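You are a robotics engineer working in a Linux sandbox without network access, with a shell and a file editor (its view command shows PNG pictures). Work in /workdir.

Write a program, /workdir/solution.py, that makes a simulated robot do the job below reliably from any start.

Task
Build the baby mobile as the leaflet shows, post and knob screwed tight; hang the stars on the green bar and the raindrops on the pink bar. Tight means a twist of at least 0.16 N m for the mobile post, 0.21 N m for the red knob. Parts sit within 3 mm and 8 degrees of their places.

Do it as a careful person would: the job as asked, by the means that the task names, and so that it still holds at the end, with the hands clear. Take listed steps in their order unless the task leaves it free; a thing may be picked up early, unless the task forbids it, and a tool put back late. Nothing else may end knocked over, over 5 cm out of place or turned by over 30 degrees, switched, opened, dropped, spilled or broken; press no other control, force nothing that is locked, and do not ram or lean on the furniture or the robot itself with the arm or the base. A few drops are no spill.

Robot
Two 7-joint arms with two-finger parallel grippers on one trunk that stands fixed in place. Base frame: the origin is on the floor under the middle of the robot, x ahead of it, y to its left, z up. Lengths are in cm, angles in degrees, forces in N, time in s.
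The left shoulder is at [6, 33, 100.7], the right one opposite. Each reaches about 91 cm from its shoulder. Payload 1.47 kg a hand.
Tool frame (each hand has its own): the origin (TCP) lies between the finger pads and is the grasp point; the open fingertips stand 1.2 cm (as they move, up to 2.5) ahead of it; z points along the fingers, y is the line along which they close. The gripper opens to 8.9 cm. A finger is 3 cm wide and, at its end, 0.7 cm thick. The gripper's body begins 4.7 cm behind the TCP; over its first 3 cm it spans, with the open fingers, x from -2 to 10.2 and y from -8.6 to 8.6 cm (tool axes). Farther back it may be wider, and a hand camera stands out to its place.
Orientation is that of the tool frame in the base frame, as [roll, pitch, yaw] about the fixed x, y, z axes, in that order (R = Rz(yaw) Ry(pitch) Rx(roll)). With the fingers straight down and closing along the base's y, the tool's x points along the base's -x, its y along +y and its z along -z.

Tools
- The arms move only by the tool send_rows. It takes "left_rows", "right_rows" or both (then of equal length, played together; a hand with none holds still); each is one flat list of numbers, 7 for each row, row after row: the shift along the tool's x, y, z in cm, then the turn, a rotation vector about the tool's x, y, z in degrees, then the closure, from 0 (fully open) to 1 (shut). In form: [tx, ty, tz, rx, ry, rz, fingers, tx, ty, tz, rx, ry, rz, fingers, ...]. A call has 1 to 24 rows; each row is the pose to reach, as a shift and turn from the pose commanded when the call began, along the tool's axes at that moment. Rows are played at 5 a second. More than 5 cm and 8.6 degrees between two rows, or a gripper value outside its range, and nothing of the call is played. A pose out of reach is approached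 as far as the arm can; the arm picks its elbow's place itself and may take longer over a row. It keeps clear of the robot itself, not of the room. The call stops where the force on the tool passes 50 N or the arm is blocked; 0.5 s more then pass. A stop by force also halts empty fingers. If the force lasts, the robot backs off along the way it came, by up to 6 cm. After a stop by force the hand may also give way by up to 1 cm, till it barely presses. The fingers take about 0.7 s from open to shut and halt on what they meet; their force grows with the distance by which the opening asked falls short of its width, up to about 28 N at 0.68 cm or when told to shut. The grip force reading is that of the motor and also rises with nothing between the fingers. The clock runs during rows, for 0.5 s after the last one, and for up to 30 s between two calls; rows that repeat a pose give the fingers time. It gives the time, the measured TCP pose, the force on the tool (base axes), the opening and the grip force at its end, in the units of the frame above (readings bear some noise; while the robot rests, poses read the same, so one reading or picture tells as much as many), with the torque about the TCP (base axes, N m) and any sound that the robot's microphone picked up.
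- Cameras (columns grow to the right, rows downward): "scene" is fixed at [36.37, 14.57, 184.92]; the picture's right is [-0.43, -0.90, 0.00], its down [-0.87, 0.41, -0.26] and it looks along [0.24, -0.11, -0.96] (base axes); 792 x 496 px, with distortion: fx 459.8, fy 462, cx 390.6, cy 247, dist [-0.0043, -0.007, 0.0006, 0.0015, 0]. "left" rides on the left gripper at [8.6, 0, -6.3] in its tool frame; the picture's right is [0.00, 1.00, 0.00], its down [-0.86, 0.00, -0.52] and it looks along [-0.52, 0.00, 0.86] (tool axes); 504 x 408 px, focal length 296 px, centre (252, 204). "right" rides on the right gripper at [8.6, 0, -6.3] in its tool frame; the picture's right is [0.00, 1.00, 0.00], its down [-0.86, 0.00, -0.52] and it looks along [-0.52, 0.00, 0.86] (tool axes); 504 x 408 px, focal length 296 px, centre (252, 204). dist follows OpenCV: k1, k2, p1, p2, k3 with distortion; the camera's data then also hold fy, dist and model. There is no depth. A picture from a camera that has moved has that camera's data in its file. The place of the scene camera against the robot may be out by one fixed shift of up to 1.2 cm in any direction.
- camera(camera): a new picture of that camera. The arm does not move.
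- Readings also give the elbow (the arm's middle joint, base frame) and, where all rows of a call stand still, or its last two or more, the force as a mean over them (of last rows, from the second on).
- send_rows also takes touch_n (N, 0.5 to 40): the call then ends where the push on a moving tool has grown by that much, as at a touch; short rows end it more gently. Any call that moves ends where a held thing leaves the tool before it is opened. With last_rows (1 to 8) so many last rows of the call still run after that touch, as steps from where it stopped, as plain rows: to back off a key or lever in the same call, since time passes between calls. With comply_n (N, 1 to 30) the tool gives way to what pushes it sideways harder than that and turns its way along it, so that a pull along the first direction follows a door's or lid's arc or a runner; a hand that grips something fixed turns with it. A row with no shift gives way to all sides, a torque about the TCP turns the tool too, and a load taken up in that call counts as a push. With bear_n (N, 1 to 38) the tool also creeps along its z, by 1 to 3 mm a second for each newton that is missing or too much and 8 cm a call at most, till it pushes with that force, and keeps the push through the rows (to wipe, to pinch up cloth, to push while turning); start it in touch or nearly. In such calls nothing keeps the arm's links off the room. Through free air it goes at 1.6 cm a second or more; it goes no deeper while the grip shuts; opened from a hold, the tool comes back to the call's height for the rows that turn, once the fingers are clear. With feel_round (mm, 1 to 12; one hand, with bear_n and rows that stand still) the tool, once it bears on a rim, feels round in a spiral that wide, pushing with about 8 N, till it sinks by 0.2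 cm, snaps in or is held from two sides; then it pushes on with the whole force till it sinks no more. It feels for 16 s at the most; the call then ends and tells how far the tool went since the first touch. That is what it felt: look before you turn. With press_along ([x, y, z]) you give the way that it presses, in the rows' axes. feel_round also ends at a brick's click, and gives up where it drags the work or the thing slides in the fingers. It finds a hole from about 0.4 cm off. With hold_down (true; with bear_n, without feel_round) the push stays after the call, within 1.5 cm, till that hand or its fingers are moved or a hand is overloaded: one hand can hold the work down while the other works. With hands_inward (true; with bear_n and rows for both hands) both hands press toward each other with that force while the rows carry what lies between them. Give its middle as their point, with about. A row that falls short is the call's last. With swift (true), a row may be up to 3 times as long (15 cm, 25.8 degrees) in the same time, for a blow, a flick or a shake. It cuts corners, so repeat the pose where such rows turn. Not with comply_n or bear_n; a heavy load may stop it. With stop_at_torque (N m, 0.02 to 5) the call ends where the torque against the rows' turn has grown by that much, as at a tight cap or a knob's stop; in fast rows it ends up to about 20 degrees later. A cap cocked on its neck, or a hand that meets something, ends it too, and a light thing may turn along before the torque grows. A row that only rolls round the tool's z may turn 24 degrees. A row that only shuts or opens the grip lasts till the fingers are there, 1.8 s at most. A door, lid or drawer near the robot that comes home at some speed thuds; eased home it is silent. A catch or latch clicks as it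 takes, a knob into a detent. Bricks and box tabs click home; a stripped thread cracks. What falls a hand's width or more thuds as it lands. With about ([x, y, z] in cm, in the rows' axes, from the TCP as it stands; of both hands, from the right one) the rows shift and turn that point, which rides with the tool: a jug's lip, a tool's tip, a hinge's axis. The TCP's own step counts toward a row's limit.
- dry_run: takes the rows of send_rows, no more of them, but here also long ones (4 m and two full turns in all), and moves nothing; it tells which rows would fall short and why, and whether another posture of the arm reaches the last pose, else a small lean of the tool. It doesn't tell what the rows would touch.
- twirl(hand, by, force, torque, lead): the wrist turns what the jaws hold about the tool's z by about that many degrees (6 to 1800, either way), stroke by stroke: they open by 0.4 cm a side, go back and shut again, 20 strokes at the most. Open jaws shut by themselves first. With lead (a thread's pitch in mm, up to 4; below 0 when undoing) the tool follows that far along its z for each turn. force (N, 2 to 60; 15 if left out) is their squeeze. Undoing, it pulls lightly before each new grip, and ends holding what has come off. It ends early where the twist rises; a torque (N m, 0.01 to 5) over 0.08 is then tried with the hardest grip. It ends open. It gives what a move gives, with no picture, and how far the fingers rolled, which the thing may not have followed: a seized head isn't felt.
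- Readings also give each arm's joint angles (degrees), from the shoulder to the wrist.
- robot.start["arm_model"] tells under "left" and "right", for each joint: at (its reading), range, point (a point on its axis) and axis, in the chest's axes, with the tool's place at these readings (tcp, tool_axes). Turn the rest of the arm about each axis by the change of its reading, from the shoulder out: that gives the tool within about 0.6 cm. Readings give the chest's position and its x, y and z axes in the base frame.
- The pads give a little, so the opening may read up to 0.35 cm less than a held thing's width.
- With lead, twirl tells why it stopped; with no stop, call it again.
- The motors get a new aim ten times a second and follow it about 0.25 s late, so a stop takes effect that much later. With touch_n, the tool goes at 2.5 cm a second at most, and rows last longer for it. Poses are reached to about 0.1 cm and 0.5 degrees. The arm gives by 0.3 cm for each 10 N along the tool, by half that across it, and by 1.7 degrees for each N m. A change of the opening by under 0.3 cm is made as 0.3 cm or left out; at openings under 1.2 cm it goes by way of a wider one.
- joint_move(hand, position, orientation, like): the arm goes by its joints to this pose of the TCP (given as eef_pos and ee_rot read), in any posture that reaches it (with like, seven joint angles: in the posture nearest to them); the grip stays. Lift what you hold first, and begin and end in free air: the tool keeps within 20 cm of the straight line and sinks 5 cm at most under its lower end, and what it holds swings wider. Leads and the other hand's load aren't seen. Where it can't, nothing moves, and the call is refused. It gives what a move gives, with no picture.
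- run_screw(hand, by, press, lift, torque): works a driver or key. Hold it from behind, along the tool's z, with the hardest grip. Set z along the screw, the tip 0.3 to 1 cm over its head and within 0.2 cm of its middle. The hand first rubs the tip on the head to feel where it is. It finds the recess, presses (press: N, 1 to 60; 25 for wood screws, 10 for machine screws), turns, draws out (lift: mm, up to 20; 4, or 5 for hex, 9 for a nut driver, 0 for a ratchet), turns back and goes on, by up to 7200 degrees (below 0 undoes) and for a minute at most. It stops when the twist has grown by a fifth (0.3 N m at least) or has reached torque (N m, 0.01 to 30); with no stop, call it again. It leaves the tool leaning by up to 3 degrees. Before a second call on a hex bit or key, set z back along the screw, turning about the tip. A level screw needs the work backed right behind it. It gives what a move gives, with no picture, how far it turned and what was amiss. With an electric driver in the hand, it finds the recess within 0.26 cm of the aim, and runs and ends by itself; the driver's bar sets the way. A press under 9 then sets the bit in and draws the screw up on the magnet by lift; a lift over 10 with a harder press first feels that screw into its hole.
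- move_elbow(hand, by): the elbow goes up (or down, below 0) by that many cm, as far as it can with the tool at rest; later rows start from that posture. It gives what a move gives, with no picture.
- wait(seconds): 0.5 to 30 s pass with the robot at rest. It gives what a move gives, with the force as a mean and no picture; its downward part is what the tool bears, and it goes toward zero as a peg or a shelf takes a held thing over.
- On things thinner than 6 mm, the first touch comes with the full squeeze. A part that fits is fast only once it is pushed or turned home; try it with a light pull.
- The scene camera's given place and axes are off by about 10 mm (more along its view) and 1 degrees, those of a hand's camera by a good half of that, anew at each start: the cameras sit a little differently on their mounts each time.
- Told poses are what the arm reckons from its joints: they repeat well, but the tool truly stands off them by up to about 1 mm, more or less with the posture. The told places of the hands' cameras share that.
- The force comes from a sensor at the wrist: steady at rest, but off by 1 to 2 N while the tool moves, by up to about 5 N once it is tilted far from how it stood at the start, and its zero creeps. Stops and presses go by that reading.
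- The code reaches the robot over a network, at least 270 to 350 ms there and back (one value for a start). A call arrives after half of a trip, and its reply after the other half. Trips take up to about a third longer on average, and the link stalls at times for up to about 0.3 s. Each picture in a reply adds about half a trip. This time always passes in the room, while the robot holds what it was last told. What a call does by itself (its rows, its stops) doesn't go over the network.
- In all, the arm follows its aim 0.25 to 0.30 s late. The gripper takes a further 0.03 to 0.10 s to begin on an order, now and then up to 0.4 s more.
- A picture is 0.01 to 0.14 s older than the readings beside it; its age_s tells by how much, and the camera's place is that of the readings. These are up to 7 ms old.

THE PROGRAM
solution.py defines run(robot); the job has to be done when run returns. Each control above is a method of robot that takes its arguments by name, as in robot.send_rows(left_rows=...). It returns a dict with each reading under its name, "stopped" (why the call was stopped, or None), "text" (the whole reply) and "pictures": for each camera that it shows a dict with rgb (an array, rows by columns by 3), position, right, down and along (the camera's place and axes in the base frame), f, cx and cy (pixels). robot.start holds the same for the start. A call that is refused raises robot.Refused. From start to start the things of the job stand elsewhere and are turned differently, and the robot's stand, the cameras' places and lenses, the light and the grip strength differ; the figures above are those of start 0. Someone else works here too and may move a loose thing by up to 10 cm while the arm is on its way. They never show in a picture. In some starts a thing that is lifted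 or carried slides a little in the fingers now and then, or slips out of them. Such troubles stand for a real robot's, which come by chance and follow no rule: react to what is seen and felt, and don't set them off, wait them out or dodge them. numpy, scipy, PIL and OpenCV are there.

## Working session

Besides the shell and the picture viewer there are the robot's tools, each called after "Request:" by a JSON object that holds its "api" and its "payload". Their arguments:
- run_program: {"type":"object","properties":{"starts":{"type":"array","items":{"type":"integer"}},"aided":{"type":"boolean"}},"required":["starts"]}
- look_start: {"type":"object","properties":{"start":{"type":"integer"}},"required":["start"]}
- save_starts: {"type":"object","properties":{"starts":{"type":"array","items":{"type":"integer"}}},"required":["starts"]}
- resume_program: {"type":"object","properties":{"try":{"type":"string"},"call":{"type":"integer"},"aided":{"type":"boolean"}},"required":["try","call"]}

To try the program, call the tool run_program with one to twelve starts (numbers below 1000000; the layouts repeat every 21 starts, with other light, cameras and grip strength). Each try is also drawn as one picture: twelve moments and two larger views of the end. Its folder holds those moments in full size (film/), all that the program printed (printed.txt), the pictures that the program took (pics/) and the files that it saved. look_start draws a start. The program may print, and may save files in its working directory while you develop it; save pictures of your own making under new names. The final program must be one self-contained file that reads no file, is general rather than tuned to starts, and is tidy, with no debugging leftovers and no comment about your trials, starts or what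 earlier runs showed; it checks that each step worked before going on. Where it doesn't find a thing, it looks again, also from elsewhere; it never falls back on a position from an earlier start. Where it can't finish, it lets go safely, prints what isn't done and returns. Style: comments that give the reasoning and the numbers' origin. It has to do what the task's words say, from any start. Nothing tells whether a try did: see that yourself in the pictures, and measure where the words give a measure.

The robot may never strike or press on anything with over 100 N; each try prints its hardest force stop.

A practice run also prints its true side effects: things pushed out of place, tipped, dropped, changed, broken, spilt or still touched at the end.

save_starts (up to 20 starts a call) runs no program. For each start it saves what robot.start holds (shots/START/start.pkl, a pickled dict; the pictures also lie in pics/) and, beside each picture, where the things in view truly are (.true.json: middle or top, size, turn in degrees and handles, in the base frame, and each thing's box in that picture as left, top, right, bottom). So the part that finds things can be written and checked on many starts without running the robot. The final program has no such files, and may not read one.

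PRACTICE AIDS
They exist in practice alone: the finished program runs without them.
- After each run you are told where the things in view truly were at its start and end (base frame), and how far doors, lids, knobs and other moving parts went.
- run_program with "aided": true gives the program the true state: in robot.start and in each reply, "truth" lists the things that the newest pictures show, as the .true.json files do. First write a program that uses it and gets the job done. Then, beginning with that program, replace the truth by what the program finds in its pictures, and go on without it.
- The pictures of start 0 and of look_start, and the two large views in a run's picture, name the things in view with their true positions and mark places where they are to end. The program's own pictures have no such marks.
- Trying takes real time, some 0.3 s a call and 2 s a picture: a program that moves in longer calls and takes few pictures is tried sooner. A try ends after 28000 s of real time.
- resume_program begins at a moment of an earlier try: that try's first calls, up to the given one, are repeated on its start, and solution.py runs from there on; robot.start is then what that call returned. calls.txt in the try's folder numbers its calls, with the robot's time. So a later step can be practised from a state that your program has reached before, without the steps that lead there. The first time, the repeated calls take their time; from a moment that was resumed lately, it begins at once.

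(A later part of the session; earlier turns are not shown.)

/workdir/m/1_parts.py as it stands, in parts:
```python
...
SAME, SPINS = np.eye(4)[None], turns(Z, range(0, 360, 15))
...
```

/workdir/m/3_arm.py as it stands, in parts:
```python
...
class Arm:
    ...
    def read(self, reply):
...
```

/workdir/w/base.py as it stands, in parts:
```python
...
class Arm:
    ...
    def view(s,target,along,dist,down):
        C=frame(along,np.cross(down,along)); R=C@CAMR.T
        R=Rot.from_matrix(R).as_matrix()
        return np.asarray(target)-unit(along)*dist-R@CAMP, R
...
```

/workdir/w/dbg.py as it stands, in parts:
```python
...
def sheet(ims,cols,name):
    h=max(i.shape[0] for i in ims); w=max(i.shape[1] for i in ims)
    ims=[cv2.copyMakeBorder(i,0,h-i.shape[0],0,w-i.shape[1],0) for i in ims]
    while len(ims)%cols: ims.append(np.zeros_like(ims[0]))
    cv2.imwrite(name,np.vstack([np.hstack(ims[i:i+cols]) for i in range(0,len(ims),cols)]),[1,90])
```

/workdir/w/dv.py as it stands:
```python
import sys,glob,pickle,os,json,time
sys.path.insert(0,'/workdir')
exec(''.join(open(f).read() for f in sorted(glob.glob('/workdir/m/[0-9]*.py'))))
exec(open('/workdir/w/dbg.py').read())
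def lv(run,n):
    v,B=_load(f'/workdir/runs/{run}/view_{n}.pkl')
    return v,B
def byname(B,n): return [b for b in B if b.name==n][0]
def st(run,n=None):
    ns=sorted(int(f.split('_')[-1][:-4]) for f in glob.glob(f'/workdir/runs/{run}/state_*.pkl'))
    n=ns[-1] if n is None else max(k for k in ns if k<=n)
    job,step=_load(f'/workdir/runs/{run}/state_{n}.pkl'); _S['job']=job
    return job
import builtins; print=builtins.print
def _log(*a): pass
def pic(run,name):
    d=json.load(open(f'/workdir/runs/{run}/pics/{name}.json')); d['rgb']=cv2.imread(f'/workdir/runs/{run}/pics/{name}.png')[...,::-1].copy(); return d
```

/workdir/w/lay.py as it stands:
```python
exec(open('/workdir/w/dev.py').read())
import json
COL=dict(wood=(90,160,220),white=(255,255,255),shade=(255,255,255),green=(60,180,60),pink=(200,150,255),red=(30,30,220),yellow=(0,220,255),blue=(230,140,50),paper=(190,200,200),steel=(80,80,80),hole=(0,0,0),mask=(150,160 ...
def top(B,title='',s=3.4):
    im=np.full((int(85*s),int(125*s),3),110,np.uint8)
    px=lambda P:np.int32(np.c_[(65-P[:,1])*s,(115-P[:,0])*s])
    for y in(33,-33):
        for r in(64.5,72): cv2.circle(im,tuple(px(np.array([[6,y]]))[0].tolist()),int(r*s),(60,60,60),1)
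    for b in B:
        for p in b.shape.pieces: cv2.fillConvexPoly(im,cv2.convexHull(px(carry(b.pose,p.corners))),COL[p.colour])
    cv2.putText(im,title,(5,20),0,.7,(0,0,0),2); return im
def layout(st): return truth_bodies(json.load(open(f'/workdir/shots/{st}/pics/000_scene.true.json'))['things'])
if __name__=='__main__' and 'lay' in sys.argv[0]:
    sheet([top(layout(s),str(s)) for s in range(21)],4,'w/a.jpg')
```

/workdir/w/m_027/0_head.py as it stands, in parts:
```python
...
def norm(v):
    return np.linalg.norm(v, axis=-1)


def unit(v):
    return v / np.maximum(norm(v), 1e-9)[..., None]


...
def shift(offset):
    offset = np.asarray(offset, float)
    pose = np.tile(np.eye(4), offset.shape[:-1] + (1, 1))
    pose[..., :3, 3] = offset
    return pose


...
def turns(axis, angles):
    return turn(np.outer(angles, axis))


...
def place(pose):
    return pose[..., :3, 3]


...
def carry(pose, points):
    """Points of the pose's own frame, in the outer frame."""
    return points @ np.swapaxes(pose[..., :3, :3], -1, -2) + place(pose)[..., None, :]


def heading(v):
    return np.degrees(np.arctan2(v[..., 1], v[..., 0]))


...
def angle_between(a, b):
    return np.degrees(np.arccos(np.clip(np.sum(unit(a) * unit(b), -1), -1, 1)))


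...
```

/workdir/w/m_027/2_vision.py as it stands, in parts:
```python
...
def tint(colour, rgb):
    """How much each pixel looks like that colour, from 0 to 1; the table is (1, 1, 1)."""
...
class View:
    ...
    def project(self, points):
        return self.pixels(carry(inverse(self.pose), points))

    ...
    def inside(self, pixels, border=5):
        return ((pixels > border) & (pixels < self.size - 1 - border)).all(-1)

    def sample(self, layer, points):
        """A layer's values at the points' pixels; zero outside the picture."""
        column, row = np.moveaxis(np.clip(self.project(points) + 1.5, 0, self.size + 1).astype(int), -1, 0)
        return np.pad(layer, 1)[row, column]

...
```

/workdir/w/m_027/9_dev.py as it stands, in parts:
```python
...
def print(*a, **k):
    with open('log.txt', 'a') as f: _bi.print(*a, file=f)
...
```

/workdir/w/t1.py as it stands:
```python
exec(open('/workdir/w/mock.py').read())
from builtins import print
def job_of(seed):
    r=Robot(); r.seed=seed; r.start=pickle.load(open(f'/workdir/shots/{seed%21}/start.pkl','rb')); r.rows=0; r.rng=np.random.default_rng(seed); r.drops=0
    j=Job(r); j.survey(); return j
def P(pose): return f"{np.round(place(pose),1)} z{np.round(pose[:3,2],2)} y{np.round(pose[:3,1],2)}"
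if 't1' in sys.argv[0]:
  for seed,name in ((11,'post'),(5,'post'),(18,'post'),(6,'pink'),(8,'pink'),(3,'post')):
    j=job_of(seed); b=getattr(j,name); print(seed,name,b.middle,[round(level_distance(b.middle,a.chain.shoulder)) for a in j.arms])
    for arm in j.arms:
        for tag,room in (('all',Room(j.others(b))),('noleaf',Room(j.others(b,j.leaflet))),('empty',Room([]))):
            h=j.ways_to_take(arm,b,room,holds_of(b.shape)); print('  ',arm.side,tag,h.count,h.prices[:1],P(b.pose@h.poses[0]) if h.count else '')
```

```bash
cd /workdir; cat w/k1.py; W=220 w/L 028_start101 380 480; ls runs/028_start101 | head -100 | tr '\n' ' '
```

```text
exec(open('/workdir/w/dv.py').read())
ims=[]
run='028_start101'
ns=sorted(int(x.split('_')[-1][:-4]) for x in glob.glob(f'/workdir/runs/{run}/view_*.pkl'))
for n in [x for x in ns if 395<x<475]:
    v,B=lv(run,n); k=byname(B,'knob')
    p=k.seen_from(v)[:3,3] if n not in range(417,429) else np.array([64.8,14.2,75.4])
    c=v.project(p[None])[0]
    if not v.inside(c[None])[0]: continue
    d=norm(p-place(v.pose)); r=int(296*2.6/d)
    im=cv2.getRectSubPix(v.rgb,(2*r,2*r),tuple(map(float,c)))
    im=cv2.resize(np.clip(im*130,0,255).astype(np.uint8)[...,::-1],(200,200),interpolation=cv2.INTER_CUBIC).copy()
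    cv2.putText(im,f'{n} d{d:.0f}',(3,14),0,.5,(255,255,255),1); ims.append(im)
sheet(ims,6,'/workdir/w/a.jpg')
[383] grip left True 3.13/3.2 28.1 [80.84 32.11 77.25] [179.9 -14.9 -5.3] F [0. -0.2 0.2]
[386] set_down left 
[390] knob 0.87 n 40 [-0.31 -0.01 1.95] [-180. -12.5 -0.] held err [-0.16 0.28 -0.39] ty 14.0 tt 0
[390] in hand [-0.15 0. 1.8] [-180. -14.2 -0.] first [-0.1 -0.02 2.09] [-180. -13.4 0.] err [-0.12 0.17 -0.2] ty 14.0 tt 0
[392] send {touch_n: 3.0} stopped in row 13 (left hand): the force on the to [64.82 32.75 76.99] [180. -14.2 -59.8] F [-0.3 -0.1 0.4] T [0. -0.02 -0.01] h=-24.19
[396] knob 0.92 n 58 [65.05 32.37 75.39] [-0. 0. -59.9] err [-0.05 0.07 -0.01] ty 15.0 tt 0
[396] take left knob 
[400] knob 0.88 n 52 [65.08 32.35 75.39] [-0. 0. -60.5] err [-0.02 0.05 -0.01] ty 15.0 tt 0
[403] knob 0.93 n 109 [65.06 32.37 75.38] [-0. -0. -62.7] err [-0.04 0.07 -0.03] ty 15.0 tt 0
[409] grip left True 3.13/3.2 28.0 [65.07 32.38 77.46] [-179.9 -0.2 -2.4] F [-0.2 0.6 0.1]
[414] knob 0.82 n 43 [-0.17 -0.02 2.22] [179.7 -0. 60.] held err [-0.21 0.04 -0.13] ty 14.0 tt 0
[414] in hand [-0.02 -0. 2.08] [179.8 -0.1 60.] first [-0. -0.02 2.1] [179.6 -0.2 60.] err [-0.05 0.01 0.01] ty 14.0 tt 0
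[414] fetched left goal tool [61.72 5.68 101.48] [180. -0.2 -13.5] in hand [-0.02 -0. 2.08] [179.8 -0.1 60.]
[414] bring left 
[415] SOUND [heard: thud]
[415] TROUBLE the knob slipped out of the fingers < send < play < travel < go < bring < start_thread < screw
[417] === STEP 8 screw knob 0.21
[417] find knob
[428] knob 0.92 n 77 [64.81 14.22 75.73] [-3.9 -0.3 -1.] err [-0.09 0.02 0.32] ty -32.0 tt 180
[428] start_thread knob
[428] move_aside knob 
[428] take left knob 
[433] knob 0.91 n 53 [64.8 14.12 75.44] [-0. 0. -3.2] err [-0.1 -0.08 0.03] ty -32.0 tt 180
[437] knob 0.95 n 108 [64.82 14.2 75.49] [0. 0. -2.9] err [-0.08 0. 0.08] ty -32.0 tt 180
[443] grip left True 3.09/3.2 28.5 [65.19 15.34 77.17] [-179.4 -60. -108.5] F [-0.8 -0.1 0.]
[446] set_down left 
[449] knob 0.86 n 41 [-0.86 -0.01 1.87] [-124.3 12.5 -98.5] held err [-0. 0.03 -0.02] ty -30.0 tt 180
[449] in hand [-0.86 0. 1.88] [-120.9 13. -97.6] first [-0.73 -0.01 1.79] [-123.2 12.6 -98.3] err [-0.01 0.03 -0.02] ty -30.0 tt 180
[451] send {touch_n: 3.0} stopped in row 12 (left hand): the force on the to [62.82 33.64 77.05] [179.9 -59.9 -105.] F [-0.9 -0.4 0.7] T [0.03 -0.11 0.09] h=-24.03
[455] knob 0.92 n 57 [62.51 32.44 75.42] [0. 0. -1.6] err [0.01 0.04 0.01] ty -30.0 tt 180
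[455] take left knob 
[459] knob 0.91 n 51 [62.41 32.44 75.41] [-0. -0. -4.4] err [-0.09 0.04 0.01] ty -30.0 tt 180
[462] knob 0.95 n 111 [62.38 32.43 75.47] [-0. 0. -8.3] err [-0.12 0.03 0.06] ty -30.0 tt 180
[468] grip left True 3.16/3.2 27.9 [62.43 32.47 77.6] [-179.9 0.1 6.8] F [0.2 0.5 -0.3]
[473] knob 0.88 n 46 [-0.12 -0.01 1.99] [179.5 -1.7 15.] held err [-0.21 0.06 0.23] ty -30.0 tt 180
[473] in hand [-0.06 -0. 2.13] [-180. 0.1 15.] first [0.04 -0.01 1.89] [179.5 -1.6 15.] err [-0.15 0.06 0.09] ty -30.0 tt 180
[473] fetched left goal tool [61.77 5.67 101.53] [180. 0.1 -13.5] in hand [-0.06 -0. 2.13] [-180. 0.1 15.]
[473] bring left 
[479] knob 0.87 n 45 [-0.05 -0.01 1.94] [179. -3.5 15.] held err [-0.08 -0.03 0.34] ty 37.0 tt 180
[479] in hand [-0.06 -0. 2.13] [-180. 0.1 15.] first [0.04 -0.01 1.89] [179.5 -1.6 15.] err [-0.07 -0.04 0.14] ty 37.0 tt 180
[479] mobile [61.71 5.68 74.07] [0. 0. 151.4] err [0.01 -0.02 0.02] ty 132.0 tt 0
[479] lower left knob 0.80
calls.txt film film.png log.txt pics printed.txt solution.py state_0.pkl state_1099.pkl state_1313.pkl state_1538.pkl state_1753.pkl state_1967.pkl state_2188.pkl state_255.pkl state_289.pkl state_322.pkl state_370.pkl state_417.pkl state_51.pkl state_661.pkl state_885.pkl view_104.pkl view_107.pkl view_110.pkl view_1102.pkl view_1108.pkl view_1111.pkl view_1114.pkl view_1122.pkl view_1125.pkl view_1128.pkl view_1131.pkl view_118.pkl view_121.pkl view_124.pkl view_127.pkl view_13.pkl view_1320.pkl view_1323.pkl view_1326.pkl view_1332.pkl view_1336.pkl view_1339.pkl view_1347.pkl view_1350.pkl view_1353.pkl view_1356.pkl view_151.pkl view_1541.pkl view_1547.pkl view_1551.pkl view_1554.pkl view_1562.pkl view_1565.pkl view_1568.pkl view_157.pkl view_1571.pkl view_1756.pkl view_1762.pkl view_1766.pkl view_1769.pkl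 view_1777.pkl view_1780.pkl view_1783.pkl view_1786.pkl view_19.pkl view_1974.pkl view_1977.pkl view_1980.pkl view_1986.pkl view_1990.pkl view_1993.pkl view_2001.pkl view_2004.pkl view_2007.pkl view_2010.pkl view_2191.pkl view_2197.pkl view_2201.pkl view_2204.pkl view_2212.pkl view_2215.pkl view_2218.pkl view_2221.pkl view_2225.pkl view_249.pkl view_25.pkl view_255.pkl view_259.pkl view_262.pkl view_270.pkl view_273.pkl view_276.pkl view_279.pkl view_289.pkl view_293.pkl view_296.pkl view_304.pkl view_307.pkl 
```

```bash
cd /workdir; cat w/dbg.py; cat w/drop.py; cat w/mock.py
```

```text
def truth_bodies(T):
    out=[]
    for t in T:
        n=t['name']; c=np.array(t['centre'],float); yaw=t['yaw']
        if 'foot' in n: b=Body('foot',FOOT,shift([c[0],c[1],t['foot_top_z'][0]]))
        elif 'post' in n: b=Body('post',POST,shift(c)@turn(Z*yaw)@turn(Y*(93.5 if t['tilt']==94 else t['tilt']))@shift(-11.4*Z))
        elif 'drum' in n: b=Body('drum',DRUM,shift(c))
        elif 'knob' in n: b=Body('knob',KNOB,shift(c))
        elif 'green' in n: b=Body('green',GREEN,shift(c)@turn(Z*yaw))
        elif 'pink' in n: b=Body('pink',PINK,shift(c)@turn(Z*yaw))
        elif 'star' in n: b=Body('star',STAR,shift(c)@turn(Z*(yaw+90))@shift(X*2.4))
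        elif 'rain' in n: b=Body('drop',RAINDROP,shift(c)@turn(Z*(yaw+90))@shift(X*2.97))
        elif 'leaf' in n: b=Body('leaflet',LEAFLET,shift([c[0],c[1],TABLE])@turn(Z*yaw)@shift(-Y*9.65))
        out.append(b)
    return out
def draw(view,bodies,others=(),s=2,search=True,crop=False):
    im=cv2.resize(np.clip(view.rgb*128,0,255).astype(np.uint8)[:,:,::-1],None,fx=s,fy=s,interpolation=cv2.INTER_CUBIC).copy()
    allp=[]
    for b in bodies:
        o=Outline(view,b,[x for x in (*bodies,*others) if x is not b])
        if not len(o.edges): continue
        l,px,n=o.projected(); l,n,off,m=o.search(0.15); sc=view.matrix[0,0]/l[:,2]; allp.append(px)
        ag=m*ramp(np.abs(off)-0.04*sc,2,1)
        for p,a in zip(px,ag): cv2.circle(im,tuple(int(round(v*8)) for v in (p+.5)*s-.5),8,(255,255,0) if a>.5 else (255,0,255),-1,shift=3)
    if crop and allp:
        P=np.vstack(allp)*s; a=np.maximum(P.min(0)-25,0).astype(int); b=(P.max(0)+25).astype(int); im=im[a[1]:b[1],a[0]:b[0]]
    return im
def sheet(ims,cols,name):
    h=max(i.shape[0] for i in ims); w=max(i.shape[1] for i in ims)
    ims=[cv2.copyMakeBorder(i,0,h-i.shape[0],0,w-i.shape[1],0) for i in ims]
    while len(ims)%cols: ims.append(np.zeros_like(ims[0]))
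    cv2.imwrite(name,np.vstack([np.hstack(ims[i:i+cols]) for i in range(0,len(ims),cols)]),[1,90])
# dropped-part recovery in the belief-only mock: python w/drop.py part seed...
exec(open('/workdir/w/t1.py').read())
def prep(seed,name):
    j=job_of(seed%21); j.robot.rng=rng=np.random.default_rng(seed)
    sh=j.builder.chain.shoulder
    here=place(j.mobile.pose); d=level_distance(here,sh)
    if d>NEAR: j.mobile.pose=shift(unit((sh-here)*(X+Y))*(d-NEAR+0.5))@j.mobile.pose
    order=[j.post,j.drum,j.green,j.pink,j.knob]
    part={'post':j.post,'drum':j.drum,'green':j.green,'pink':j.pink,'knob':j.knob,'star':j.bodies[5],'rain':j.bodies[7]}[name]
    j.mobile.pose=j.mobile.pose@turn(rng.uniform(0,360)*Z)
    for b in order:
        if b is part: break
        j.add_to_mobile(b,PLACES[b.shape][0])
    for b in j.others(j.mobile,j.leaflet):
        if Room([j.mobile]).body_gap(b.pose[None],b.shape,False)[0]<0.6: scatter(j,b,b.middle,6,rng,False)
    w=rng.random()**2
    scatter(j,part,place(j.mobile.pose)*(1-w)+part.middle*w,6,rng,True)
    return j,part
def one(name,seed):
    j,part=prep(seed,name); LOG.clear(); t=time.process_time()
    d=f'{name} {seed} at {np.round(part.middle[:2])} d{level_distance(part.middle,place(j.mobile.pose)):.0f} rest {part.shape.rest_of(part.pose)}'
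    im=top(j.others(),f'{name} {seed}',2.4)
    step={'post':(j.screw,part,.16),'knob':(j.screw,part,.2),'star':(j.hang,STAR),'rain':(j.hang,RAINDROP)}.get(name,(j.stack,part))
    if name in('star','rain'): j.bodies.remove(j.bodies[j.bodies.index(part)+1])
    global ATTEMPTS; ATTEMPTS=3
    ok=j.attempt(*step)
    print('OK ' if ok else 'BAD',d,f'cpu {time.process_time()-t:.0f}:','; '.join(LOG).replace('. ',' ').replace('.]',']')[:700],flush=True)
    cv2.imwrite(f'/workdir/w/drop_{name}_{seed}.jpg',im)
if 'drop' in sys.argv[0]:
    for name in sys.argv[1].split(','):
        for s in range(int(sys.argv[2]),int(sys.argv[3])): one(name,s)
# belief-only simulation of the planner: python w/mock.py seed...   (seed%21 = layout; seed>=21: perturbed + drops)
import sys,glob,pickle,os,json,time,types,traceback
exec(open('/workdir/w/lay.py').read())
LOG=[]
def log(*a): LOG.append(' '.join(map(str,a)))
def fit(bodies,slacks,views,others=(),reaches=(),camera=None): return [Fit(b.at(b.pose),100,0) for b in bodies]
_Arm=Arm
class Arm(_Arm):
    def rest(s): pass
    def look(s): return types.SimpleNamespace(camera=s.camera,tool=s.pose)
    def send(s,poses,**o):
        poses=np.array(poses); J=s.chain.follow(poses,s.joints); s.robot.rows+=len(poses)
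        if J is None:
            j,st=s.chain.solve(poses[-1:])
            log('  !follow',s.side,np.round(place(poses[-1]),1),np.round(s.joints),st,[f.name for f in traceback.extract_stack()[-5:-1]])
            if st[0]==np.inf: return None
            J=j
        s.pose,s.joints=poses[-1],J[-1]
        if s.closure<1: s.gap=OPEN*(1-s.closure)
        job=s.robot.job
        if s.held and s.held is not job.mobile and len(poses)>8 and s.robot.drops and s.robot.rng.random()<0.04 and 'touch_n' not in o:
            s.robot.drops-=1; lost=s.unload(); s.gap=0
            where=place(poses[s.robot.rng.integers(len(poses))]); scatter(job,lost,where,4,s.robot.rng,True); lost.sure=False
            log('  DROP',lost.name,np.round(lost.middle),lost.shape.rest_of(lost.pose)); raise Trouble('slipped')
    def feel(s,goal,step=0.2,force=3.0):
        if step==0.12 and s.held: s.send(straight(s.pose,shift(0.8*Z)@goal,1,2),touch_n=1); return True
        s.send(straight(s.pose,goal,1,2),touch_n=1); return False
    def grip(s,w): s.closure=1.0; s.gap=w; return True
    def park(s): s.pose=s.parking; s.joints=s.chain.solve(s.pose[None])[0][0]; s.parked=True
    def read(s,r):
        if r: _Arm.read(s,r)
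        else: s.joints=s.chain.solve(s.pose[None])[0][0]
def scatter(job,b,where,r,rng,anyrest):
    room=Room(job.others(b))
    for k in range(3000):
        p=where*(X+Y)+TABLE*Z+rng.normal(size=3)*(X+Y)*(r*(1+k/100))
        rest=b.shape.rests[rng.integers(len(b.shape.rests)) if anyrest else b.shape.rest_of(b.pose)]
        if b.shape is POST: rest=POST.rests[1]
        if b.shape in (STAR,RAINDROP): rest=b.shape.rests[0]
        pose=shift(p)@turn(rng.uniform(0,360)*Z)@rest
        c=carry(pose,b.shape.centre[None])[0]
        inside=any(o.shape.distance(carry(inverse(o.pose),c[None]))[0]<0 for o in job.others(b))
        if room.body_gap(pose[None],b.shape,False)[0]>0.4 and not inside and job.off_table(p)<(-8 if b.shape is FOOT else -2) and min(level_distance(p,a.chain.shoulder) for a in job.arms)<82 and carry(inverse(job.leaflet.pose),p[None])[0,1]<-2: b.pose=pose; return
class Robot:
    class Refused(Exception): pass
    def move_elbow(s,**k): return None
_Job=Job
class Job(_Job):
    def survey(s):
        r=s.robot; r.job=s
        for a in s.arms: a.park(); a.fingers(OPEN)
        P=pickle.load(open(f'/workdir/w/lay{r.seed%21}.pkl','rb'))
        for b in s.bodies:
            k=[n for n,p in P].index({'green bar':'green','pink bar':'pink','raindrop':'drop'}.get(b.name,b.name)); b.pose=P.pop(k)[1]; b.sure=True
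        pic=r.start['pictures']['scene']; base=carry(s.leaflet.pose,np.array([(x,y,0) for x in(-19,19) for y in(2,17)]))
        s.table=table_sides(View(pic,Camera(pic)),np.vstack([base,*(b.middle for b in s.bodies[1:])]))
        if len(s.table)>200: s.table=np.array([[-1,0,51.],[1,0,-123],[0,1,-64],[0,-1,-66]])
        if r.seed>=21:
            for k in r.rng.choice(10,3,replace=False)+1: scatter(s,s.bodies[k],s.bodies[k].middle,5,r.rng,False)
        r.pics=[top(s.others(),str(r.seed),2.4)]
    def refresh(s,*a): pass
    def scene(s): return None
    def sight(s,b,v): b.sure=True
    def sought(s,b,*a): return Fit(b.at(b.pose),100,0)
    def perched(s,*a): return []
    def turned(s,pose,*a): return Fit(s.mobile.at(pose),100,0)
    def lower(s,arm,part,seat,home=0.3): arm.line(s.over_seat(part,seat,0))
    def stroke(s,part,*a): s.builder.send(s.builder.pose@turns(Z,range(20,281,20))); return 280,1.0
    def review(s): pass
    def attempt(s,step,*a):
        def f(*a):
            t=time.process_time()
            try: step(*a)
            except Trouble as e: log('  TROUBLE',step.__name__,e,[f.name for f in traceback.extract_tb(e.__traceback__)][2:]); raise
            finally:
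                if time.process_time()-t>25: log('  slow',step.__name__,round(time.process_time()-t))
        ok=_Job.attempt(s,f,*a)
        if step.__name__=='make_room' or not ok: s.robot.pics.append(top(s.others(),'' if ok else 'FAIL',2.4))
        return ok
    def set_down(s,arm,pose): b=arm.held; _Job.set_down(s,arm,pose); log('aside',b.name,arm.side[0],np.round(b.middle[:2]),b.shape.rest_of(pose))
    def push(s,b,*a): log('push',b.name,np.round(b.middle[:2])); _Job.push(s,b,*a)
    def slide_foot(s,lane): _Job.slide_foot(s,lane); log('foot',np.round(s.mobile.middle[:2]))
    def turn_mobile(s,a): log('turn',round(a)); _Job.turn_mobile(s,a)
    def give_up(s): log('FAILED')
import builtins
def print(*a,**k): pass
def go(seed):
    r=Robot(); r.seed=seed; r.start=pickle.load(open(f'/workdir/shots/{seed%21}/start.pkl','rb')); r.rows=0; r.rng=np.random.default_rng(seed); r.drops=2*(seed>=21)
    LOG.clear(); t=time.process_time()
    try: run(r)
    except Exception: log(traceback.format_exc())
    builtins.print(f'#{seed}',f'cpu {time.process_time()-t:.0f} rows {r.rows}:','; '.join(LOG).replace('. ',' ').replace('.]',']'),flush=True)
    sheet(r.pics,3,f'/workdir/w/mock{seed}.jpg')
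    return r
if __name__=='__main__' and 'mock' in sys.argv[0]:
    for s in sys.argv[1:]: go(int(s))
```

```bash
cd /workdir; grep -h "believe knob" runs/*/log.txt | grep -v held | grep -o "ttilt [0-9]*" | sort | uniq -c; for p in "green bar" "pink bar" drum post star raindrop; do echo $p; grep -h "believe $p" runs/*/log.txt | grep -v held | grep -o "ttilt [0-9]*" | sort | uniq -c | tr '\n' ';'; echo; done; grep -l "slipped" runs/*/log.txt | wc -l; grep -h "TROUBLE.*slipped" runs/*/log.txt | sed 's/.*TROUBLE//' | cut -d'<' -f1 | sort | uniq -c; ls runs | wc -l; python w/k1.py
```

```text
    191 ttilt 0
      6 ttilt 133
     34 ttilt 180
      5 ttilt 90
green bar
    134 ttilt 0;
pink bar
    144 ttilt 0;
drum
    108 ttilt 0;
post
    119 ttilt 0;      3 ttilt 102;      6 ttilt 90;      3 ttilt 93;    104 ttilt 94;
star
      3 ttilt 0;      5 ttilt 1;      2 ttilt 2;    233 ttilt 90;
raindrop
      3 ttilt 0;      1 ttilt 3;    196 ttilt 90;
16
      2  the drum slipped out of the fingers 
      2  the foot slipped out of the fingers 
      2  the green bar slipped out of the fingers 
      2  the knob slipped out of the fingers 
      5  the pink bar slipped out of the fingers 
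      1  the post slipped out of the fingers 
      2  the raindrop slipped out of the fingers 
      5  the star slipped out of the fingers 
63
```

View /workdir/w/a.jpg

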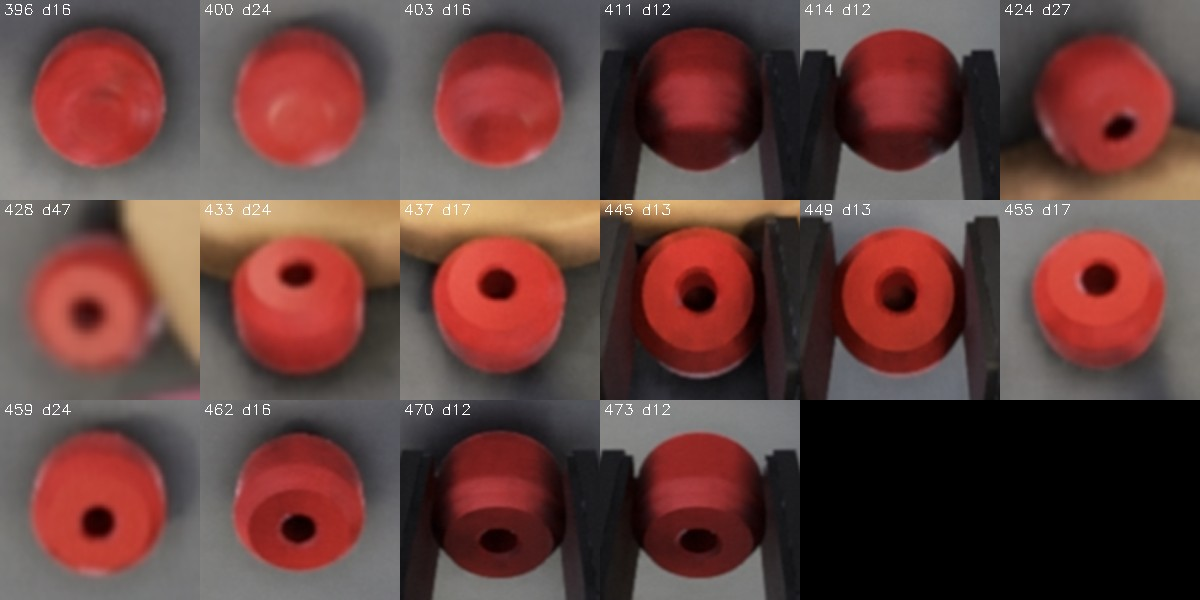

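```bash
cd /workdir; grep "believe knob" runs/*/log.txt | grep -v held | grep "ttilt \(133\|90\)" | cut -c1-200; ls runs/ | tr '\n' ' '
```

```text
runs/022_start3/log.txt:[465 782s]   believe knob True sup 0.88 n 85 [64.82  8.62 75.88] [ 0.  -3.8  1.2]  err [-0.18 -0.08  0.28] tyaw 156.0 ttilt 90
runs/022_start3/log.txt:[471 800s]   believe knob True sup 0.92 n 58 [65.02  8.82 75.62] [-153.4   90.   -87.8]  err [0.02 0.12 0.02] tyaw 156.0 ttilt 90
runs/022_start3/log.txt:[490 844s]   believe knob True sup 0.94 n 103 [70.36  8.47 75.8 ] [ -5.7  79.5 -63.3]  err [0.05 0.08 0.3 ] tyaw -162.0 ttilt 133
runs/022_start3/log.txt:[495 858s]   believe knob True sup 0.86 n 54 [70.44  8.34 75.6 ] [141.4  90.   82. ]  err [ 0.14 -0.06  0.1 ] tyaw -162.0 ttilt 133
runs/022_start3/log.txt:[500 874s]   believe knob True sup 0.89 n 54 [70.41  8.45 75.61] [  5.6  90.  -52.9]  err [0.1  0.05 0.11] tyaw -162.0 ttilt 133
runs/022_start3/log.txt:[503 878s]   believe knob True sup 0.88 n 113 [70.39  8.44 75.61] [71.2 90.  10.8]  err [0.08 0.05 0.11] tyaw -162.0 ttilt 133
runs/022_start3/log.txt:[521 904s]   believe knob True sup 0.72 n 50 [55.17  2.37 75.61] [-147.6   90.  -177.4]  err [0.07 0.07 0.11] tyaw -132.0 ttilt 133
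runs/022_start3/log.txt:[526 918s]   believe knob True sup 0.83 n 52 [54.57  2.56 75.59] [ -5.4  90.  -37.6]  err [-0.53  0.27  0.09] tyaw -132.0 ttilt 133
runs/022_start3/log.txt:[579 1014s]   believe knob True sup 0.82 n 78 [55.34  0.33 75.58] [-137.7   90.   165. ]  err [-0.06  0.13 -0.02] tyaw 30.0 ttilt 90
runs/022_start3/log.txt:[584 1030s]   believe knob True sup 0.92 n 60 [55.38  0.25 75.59] [148.9  90.   88.5]  err [-0.02  0.06 -0.01] tyaw 30.0 ttilt 90
runs/022_start3/log.txt:[587 1033s]   believe knob True sup 0.96 n 121 [55.41  0.21 75.61] [75.1 90.  15.5]  err [0.   0.01 0.01] tyaw 30.0 ttilt 90
003_start20 004_start20 005_start20 006_start20 007_start20 008_start20 009_start20 010_start20 011_start41 012_start41 013_start41 014_start0 014_start10 014_start13 014_start3 014_start41 014_start6 015_start0 016_start1 016_start3 016_start9 017_start1 017_start13 017_start14 017_start3 017_start4 017_start9 018_start1 019_start1 020_start1 021_start1 022_start1 022_start3 022_start4 023_start46 023_start47 023_start48 023_start49 023_start50 023_start53 024_start48 025_start48 026_start50 027_start63 027_start65 027_start67 027_start73 027_start74 027_start75 027_start77 027_start81 027_start82 027_start83 028_start100 028_start101 028_start85 028_start87 028_start90 028_start92 028_start93 028_start94 028_start97 028_start99 
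```

```bash
cd /workdir; W=200 w/L 022_start3 455 620 | grep -v "send" | head -70; cat > w/k2.py <<'E'
exec(open('/workdir/w/dv.py').read())
ims=[]
run='022_start3'
for n,p in [(462,(65,8.7,75.6)),(465,(65,8.7,75.6)),(471,(65,8.7,75.6)),(487,(70.3,8.4,75.5)),(490,(70.3,8.4,75.5)),(495,(70.3,8.4,75.5)),(500,(70.3,8.4,75.5)),(503,(70.3,8.4,75.5)),(521,(55.1,2.3,75.5)),(526,(55.1,2.3,75.5)),(579,(55.4,.2,75.6)),(584,(55.4,.2,75.6)),(587,(55.4,.2,75.6))]:
    try: v,B=lv(run,n)
    except Exception as e: print(n,e); continue
    p=np.array(p)
    c=v.project(p[None])[0]
    if not v.inside(c[None])[0]: continue
    d=norm(p-place(v.pose)); r=int(296*2.6/d)
    im=cv2.getRectSubPix(v.rgb,(2*r,2*r),tuple(map(float,c)))
    im=cv2.resize(np.clip(im*130,0,255).astype(np.uint8)[...,::-1],(200,200),interpolation=cv2.INTER_CUBIC).copy()
    cv2.putText(im,f'{n} d{d:.0f}',(3,14),0,.5,(255,255,255),1); ims.append(im)
sheet(ims,6,'/workdir/w/a.jpg')
E
python w/k2.py
```

```text
[456] === STEP 6 screw knob 0.21
[456] find knob
[465] knob 0.88 n 85 [64.82 8.62 75.88] [0. -3.8 1.2] err [-0.18 -0.08 0.28] ty 156.0 tt 90
[465] start_thread knob
[465] move_aside knob 
[465] take left knob 
[471] knob 0.92 n 58 [65.02 8.82 75.62] [-153.4 90. -87.8] err [0.02 0.12 0.02] ty 156.0 tt 90
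[471] TROUBLE the knob cannot be taken as planned < take < move_aside < fetch < start_thread < screw
[472] === STEP 6 screw knob 0.21
[472] find foot
[480] foot 0.91 n 866 [58.65 29.05 74.13] [0.2 -0. 51.6] err [-0.14 0.04 0.08] ty -104.0 tt 0
[480] find knob
[490] knob 0.94 n 103 [70.36 8.47 75.8] [-5.7 79.5 -63.3] err [0.05 0.08 0.3] ty -162.0 tt 133
[490] start_thread knob
[490] move_aside knob 
[490] take right knob 
[495] knob 0.86 n 54 [70.44 8.34 75.6] [141.4 90. 82.] err [0.14 -0.06 0.1] ty -162.0 tt 133
[495] TROUBLE the knob cannot be taken as planned < take < move_aside < fetch < start_thread < screw
[496] === STEP 6 screw knob 0.21
[496] start_thread knob
[496] move_aside knob 
[496] take left knob 
[500] knob 0.89 n 54 [70.41 8.45 75.61] [5.6 90. -52.9] err [0.1 0.05 0.11] ty -162.0 tt 133
[503] knob 0.88 n 113 [70.39 8.44 75.61] [71.2 90. 10.8] err [0.08 0.05 0.11] ty -162.0 tt 133
[509] grip left True 3.14/3.2 19.5 [70.35 8.5 77.61] [179.4 -0. -60.3] F [0.1 0.5 0.3]
[512] set_down left 
[515] knob 0.86 n 42 [-0.11 0.02 2.21] [178.8 -88.9 1.1] held err [-0.13 0.18 -0.08] ty -133.0 tt 135
[515] in hand [-0.05 0.01 2.1] [2.8 -89.8 177.1] first [0.01 0.01 2.12] [179.4 -88.7 0.5] err [-0.07 0.17 0.03] ty -133.0 tt 135
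[521] knob 0.72 n 50 [55.17 2.37 75.61] [-147.6 90. -177.4] err [0.07 0.07 0.11] ty -132.0 tt 133
[521] move_aside knob 
[521] take right knob 
[526] knob 0.83 n 52 [54.57 2.56 75.59] [-5.4 90. -37.6] err [-0.53 0.27 0.09] ty -132.0 tt 133
[532] grip right True 3.07/3.2 20.1 [56.1 1.59 77.22] [-179.9 29.8 -32.] F [-1.3 0. 0.2]
[535] set_down right 
[539] knob 0.83 n 36 [-0.43 0.05 2.14] [179.9 -77. 0.2] held err [0.08 -0.01 -0.22] ty 18.0 tt 141
[539] in hand [-0.43 0.05 2.14] [179.9 -77. 0.2] first [-1.14 0.07 2.46] [-179.9 -57.4 0.1] err [0.08 -0.01 -0.22] ty 18.0 tt 141
[545] knob 0.92 n 61 [53.44 3.67 75.45] [0. -0. 121.9] err [-0.06 0.07 0.04] ty 51.0 tt 180
[545] take left knob 
[550] knob 0.91 n 52 [53.29 3.7 75.41] [0. 0. 120.4] err [-0.21 0.1 0.] ty 51.0 tt 180
[554] knob 0.93 n 82 [53.38 -3.72 75.4] [-179.9 -0.1 -176.8] err [-0.12 0.08 0.] ty 57.0 tt 180
[554] TROUBLE the knob cannot be taken as planned < take < fetch < start_thread < screw
[555] === STEP 6 screw knob 0.21
[555] start_thread knob
[555] move_aside knob 
[555] take right knob 
[561] knob 0.76 n 69 [53.23 -3.82 75.4] [180. -0.1 -176.9] err [-0.27 -0.02 0.01] ty 57.0 tt 180
[567] grip right True 3.17/3.2 19.9 [54.55 -3.75 77.49] [-179.8 29.9 2.9] F [-1.8 -0.6 0.4]
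[570] set_down right 
[573] knob 0.87 n 59 [-0.11 0.03 2.37] [0. -30.7 -180.] held err [-0.06 0.08 -0.24] ty 30.0 tt 90
[573] in hand [-0.11 0.03 2.37] [0. -30.7 -180.] first [-0.46 0.01 2.87] [0. -29.3 -180.] err [-0.06 0.08 -0.24] ty 30.0 tt 90
[579] knob 0.82 n 78 [55.34 0.33 75.58] [-137.7 90. 165.] err [-0.06 0.13 -0.02] ty 30.0 tt 90
[579] move_aside knob 
[579] take right knob 
[584] knob 0.92 n 60 [55.38 0.25 75.59] [148.9 90. 88.5] err [-0.02 0.06 -0.01] ty 30.0 tt 90
[587] knob 0.96 n 121 [55.41 0.21 75.61] [75.1 90. 15.5] err [0. 0.01 0.01] ty 30.0 tt 90
[593] grip right True 3.07/3.2 20.2 [56.57 -1.65 76.96] [-179.8 -59.9 120.3] F [-0.9 -0.2 0.1]
[596] set_down right 
[599] knob 0.90 n 51 [-0.05 -0. 2.51] [-179.6 -29.6 179.9] held err [0.08 0.01 -0.01] ty -101.0 tt 1
[599] in hand [0.04 -0.03 2.33] [-179.9 -26.2 179.9] first [-0.14 0.03 2.76] [-179.7 -33.5 180.] err [0.24 -0.05 0.11] ty -101.0 tt 1
[605] knob 0.93 n 66 [54.8 0.04 75.37] [-0. 0. 146.6] err [0.1 -0.06 -0.04] ty -102.0 tt 0
[605] take left knob 
[612] knob 0.90 n 51 [54.69 0.18 75.39] [0. -0. 146.9] err [-0.01 0.08 -0.01] ty -102.0 tt 0
[615] knob 0.95 n 111 [54.7 0.2 75.35] [0. -0. 145.8] err [-0. 0.1 -0.05] ty -102.0 tt 0
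487 [Errno 2] No such file or directory: '/workdir/runs/022_start3/view_487.pkl'
```

View /workdir/w/a.jpg

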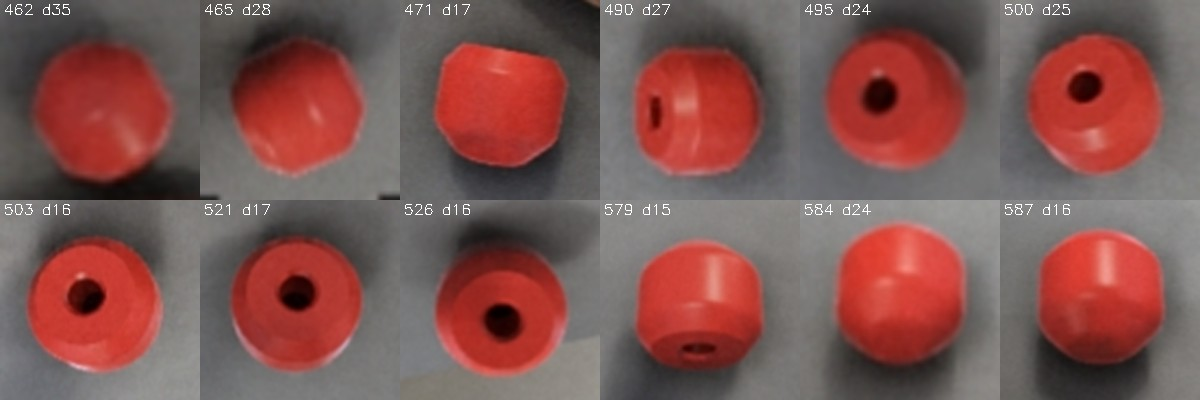

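```bash
cd /workdir; cat > w/k3.py <<'E'
exec(open('/workdir/w/dv.py').read())
import re
def dataset():
    out=[]
    for f in sorted(glob.glob('/workdir/runs/0[2-9]*/log.txt')):
        run=f.split('/')[-2]
        for l in open(f):
            m=re.match(r'\[(\d+) \d+s\]\s+believe knob True sup (\S+) n \d+ \[(.*?)\] \[(.*?)\]\s+err \[(.*?)\] tyaw (\S+) ttilt (\d+)',l)
            if m and os.path.exists(f'/workdir/runs/{run}/view_{m[1]}.pkl'):
                p=np.array(m[3].split(),float); e=np.array(m[4].split(),float)
                if p[2]>80: continue
                pose=shift(p); pose[:3,:3]=Rotation.from_euler('xyz',e,degrees=True).as_matrix()
                out.append((run,int(m[1]),pose,float(m[6]),int(m[7])))
    return out
def dark(view,middle,others):
    poses=(shift(middle)@turns(Z,range(0,360,8))[:,None]@turns(Y,range(0,181,8))).reshape(-1,4,4)
    pts=carry(poses,np.vstack([0*Z,0.75*SPINS[::3,:3,0]])-1.4*Z)
    facing=np.sum(unit(place(view.pose)-pts[:,0])*-poses[:,:3,2],1)
    red=view.sample(view.rgb[...,0],pts); tn=view.sample(tint('red',view.rgb),pts)[:,1:].mean(1)
    d=(1-red[:,0]/(red[:,1:].min(1)+1e-3))*(facing>0.15)*(red[:,0]>0)
    k=d.argmax()
    return d[k],facing[k],tn[k],poses[k]
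if __name__=='__main__' and 'k3' in sys.argv[0]:
    R=[]
    for run,n,pose,ty,tt in dataset():
        try: v,B=lv(run,n)
        except Exception as e: continue
        d,f,tn,p=dark(v,place(pose),B)
        R.append((tt,d))
        if tt or d>0.15: print(run,n,'tt',tt,'ty',ty,f'dist {norm(place(pose)-place(v.pose)):.0f} dark {d:.2f} facing {f:.2f} tint {tn:.2f} tilt {angle_between(p[:3,2],Z):.0f} hd {heading(p[:3,2]):.0f}')
    print(len(R),np.sort([d for t,d in R if t==0])[-10:])
E
OMP_NUM_THREADS=1 python w/k3.py
```

```text
022_start3 465 tt 90 ty 156.0 dist 27 dark 0.00 facing 0.23 tint 0.99 tilt 56 hd -24
022_start3 471 tt 90 ty 156.0 dist 17 dark 0.00 facing 0.87 tint 1.00 tilt 152 hd 112
022_start3 490 tt 133 ty -162.0 dist 27 dark 0.41 facing 0.77 tint 0.97 tilt 152 hd 112
022_start3 495 tt 133 ty -162.0 dist 24 dark 0.82 facing 0.99 tint 1.00 tilt 144 hd 120
022_start3 500 tt 133 ty -162.0 dist 25 dark 0.78 facing 0.96 tint 1.00 tilt 144 hd 128
022_start3 503 tt 133 ty -162.0 dist 16 dark 0.91 facing 1.00 tint 1.00 tilt 152 hd 128
022_start3 521 tt 133 ty -132.0 dist 16 dark 0.91 facing 1.00 tint 1.00 tilt 152 hd 144
022_start3 526 tt 133 ty -132.0 dist 17 dark 0.91 facing 1.00 tint 1.00 tilt 120 hd 152
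022_start3 545 tt 180 ty 51.0 dist 18 dark 0.81 facing 0.76 tint 1.00 tilt 168 hd 88
022_start3 550 tt 180 ty 51.0 dist 25 dark 0.88 facing 0.98 tint 1.00 tilt 168 hd -176
022_start3 554 tt 180 ty 57.0 dist 17 dark 0.92 facing 0.89 tint 1.00 tilt 168 hd -168
022_start3 561 tt 180 ty 57.0 dist 16 dark 0.87 facing 0.61 tint 1.00 tilt 168 hd -176
022_start3 579 tt 90 ty 30.0 dist 15 dark 0.33 facing 0.49 tint 1.00 tilt 96 hd -72
022_start3 584 tt 90 ty 30.0 dist 24 dark -0.00 facing -0.78 tint 1.00 tilt 0 hd 0
022_start3 587 tt 90 ty 30.0 dist 16 dark -0.00 facing -0.89 tint 1.00 tilt 0 hd 0
023_start47 513 tt 0 ty -139.0 dist 17 dark 0.17 facing 0.89 tint 1.00 tilt 160 hd -136
023_start50 785 tt 0 ty 140.0 dist 15 dark 0.17 facing 0.62 tint 1.00 tilt 152 hd -80
027_start73 47 tt 0 ty -72.0 dist 67 dark 0.18 facing 0.47 tint 0.50 tilt 64 hd 64
027_start73 366 tt 0 ty -72.0 dist 15 dark 0.16 facing 0.85 tint 1.00 tilt 152 hd -64
027_start74 51 tt 0 ty -119.0 dist 56 dark 0.38 facing 0.73 tint 0.38 tilt 80 hd 72
027_start74 544 tt 0 ty -30.0 dist 16 dark 0.15 facing 0.86 tint 1.00 tilt 168 hd -112
027_start75 572 tt 0 ty -136.0 dist 16 dark 0.17 facing 0.87 tint 1.00 tilt 160 hd -120
027_start77 498 tt 0 ty 97.0 dist 16 dark 0.20 facing 0.88 tint 1.00 tilt 160 hd -128
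027_start81 450 tt 0 ty 139.0 dist 16 dark 0.15 facing 0.85 tint 1.00 tilt 160 hd -120
028_start101 403 tt 0 ty 15.0 dist 16 dark 0.16 facing 0.82 tint 1.00 tilt 160 hd -112
028_start101 428 tt 180 ty -32.0 dist 47 dark 0.67 facing 0.96 tint 0.98 tilt 176 hd 48
028_start101 433 tt 180 ty -32.0 dist 25 dark 0.73 facing 0.86 tint 1.00 tilt 168 hd -88
028_start101 437 tt 180 ty -32.0 dist 17 dark 0.77 facing 0.97 tint 1.00 tilt 168 hd -96
028_start101 455 tt 180 ty -30.0 dist 16 dark 0.78 facing 0.95 tint 1.00 tilt 168 hd -64
028_start101 459 tt 180 ty -30.0 dist 24 dark 0.85 facing 0.98 tint 1.00 tilt 168 hd -168
028_start101 462 tt 180 ty -30.0 dist 16 dark 0.87 facing 0.92 tint 1.00 tilt 168 hd 176
028_start101 681 tt 180 ty -59.0 dist 16 dark 0.87 facing 0.92 tint 1.00 tilt 168 hd 160
028_start101 684 tt 180 ty -59.0 dist 24 dark 0.88 facing 0.98 tint 1.00 tilt 168 hd 176
028_start101 687 tt 180 ty -59.0 dist 16 dark 0.88 facing 0.92 tint 1.00 tilt 168 hd 160
028_start101 894 tt 180 ty -57.0 dist 16 dark 0.87 facing 0.91 tint 1.00 tilt 168 hd 160
028_start101 897 tt 180 ty -57.0 dist 24 dark 0.87 facing 0.98 tint 1.00 tilt 168 hd 176
028_start101 900 tt 180 ty -57.0 dist 16 dark 0.85 facing 0.92 tint 1.00 tilt 168 hd 160
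028_start101 1108 tt 180 ty -58.0 dist 16 dark 0.89 facing 0.92 tint 1.00 tilt 168 hd 168
028_start101 1111 tt 180 ty -58.0 dist 24 dark 0.87 facing 0.98 tint 1.00 tilt 168 hd 168
028_start101 1114 tt 180 ty -58.0 dist 16 dark 0.88 facing 0.92 tint 1.00 tilt 168 hd 152
028_start101 1332 tt 180 ty -59.0 dist 16 dark 0.89 facing 0.92 tint 1.00 tilt 168 hd 168
028_start101 1336 tt 180 ty -59.0 dist 24 dark 0.85 facing 0.98 tint 1.00 tilt 168 hd 176
028_start101 1339 tt 180 ty -59.0 dist 16 dark 0.91 facing 0.92 tint 1.00 tilt 168 hd 168
028_start101 1547 tt 180 ty -59.0 dist 16 dark 0.90 facing 0.92 tint 1.00 tilt 168 hd 176
028_start101 1551 tt 180 ty -59.0 dist 24 dark 0.84 facing 0.98 tint 1.00 tilt 168 hd 168
028_start101 1554 tt 180 ty -59.0 dist 16 dark 0.89 facing 0.92 tint 1.00 tilt 168 hd 168
028_start101 1762 tt 180 ty -59.0 dist 16 dark 0.88 facing 0.91 tint 1.00 tilt 168 hd 176
028_start101 1766 tt 180 ty -59.0 dist 24 dark 0.88 facing 0.98 tint 1.00 tilt 168 hd 168
028_start101 1769 tt 180 ty -59.0 dist 16 dark 0.88 facing 0.91 tint 1.00 tilt 168 hd 152
028_start101 1986 tt 180 ty -59.0 dist 16 dark 0.88 facing 0.91 tint 1.00 tilt 168 hd 152
028_start101 1990 tt 180 ty -59.0 dist 24 dark 0.85 facing 0.98 tint 1.00 tilt 168 hd 160
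028_start101 1993 tt 180 ty -59.0 dist 16 dark 0.90 facing 0.92 tint 1.00 tilt 168 hd 168
028_start101 2197 tt 180 ty -60.0 dist 15 dark 0.89 facing 0.93 tint 1.00 tilt 168 hd 160
028_start101 2201 tt 180 ty -60.0 dist 24 dark 0.86 facing 0.98 tint 1.00 tilt 168 hd 176
028_start101 2204 tt 180 ty -60.0 dist 16 dark 0.87 facing 0.92 tint 1.00 tilt 168 hd 168
028_start99 408 tt 0 ty 79.0 dist 16 dark 0.16 facing 0.87 tint 1.00 tilt 168 hd -144
208 [0.15 0.16 0.16 0.16 0.17 0.17 0.17 0.18 0.2  0.38]
```

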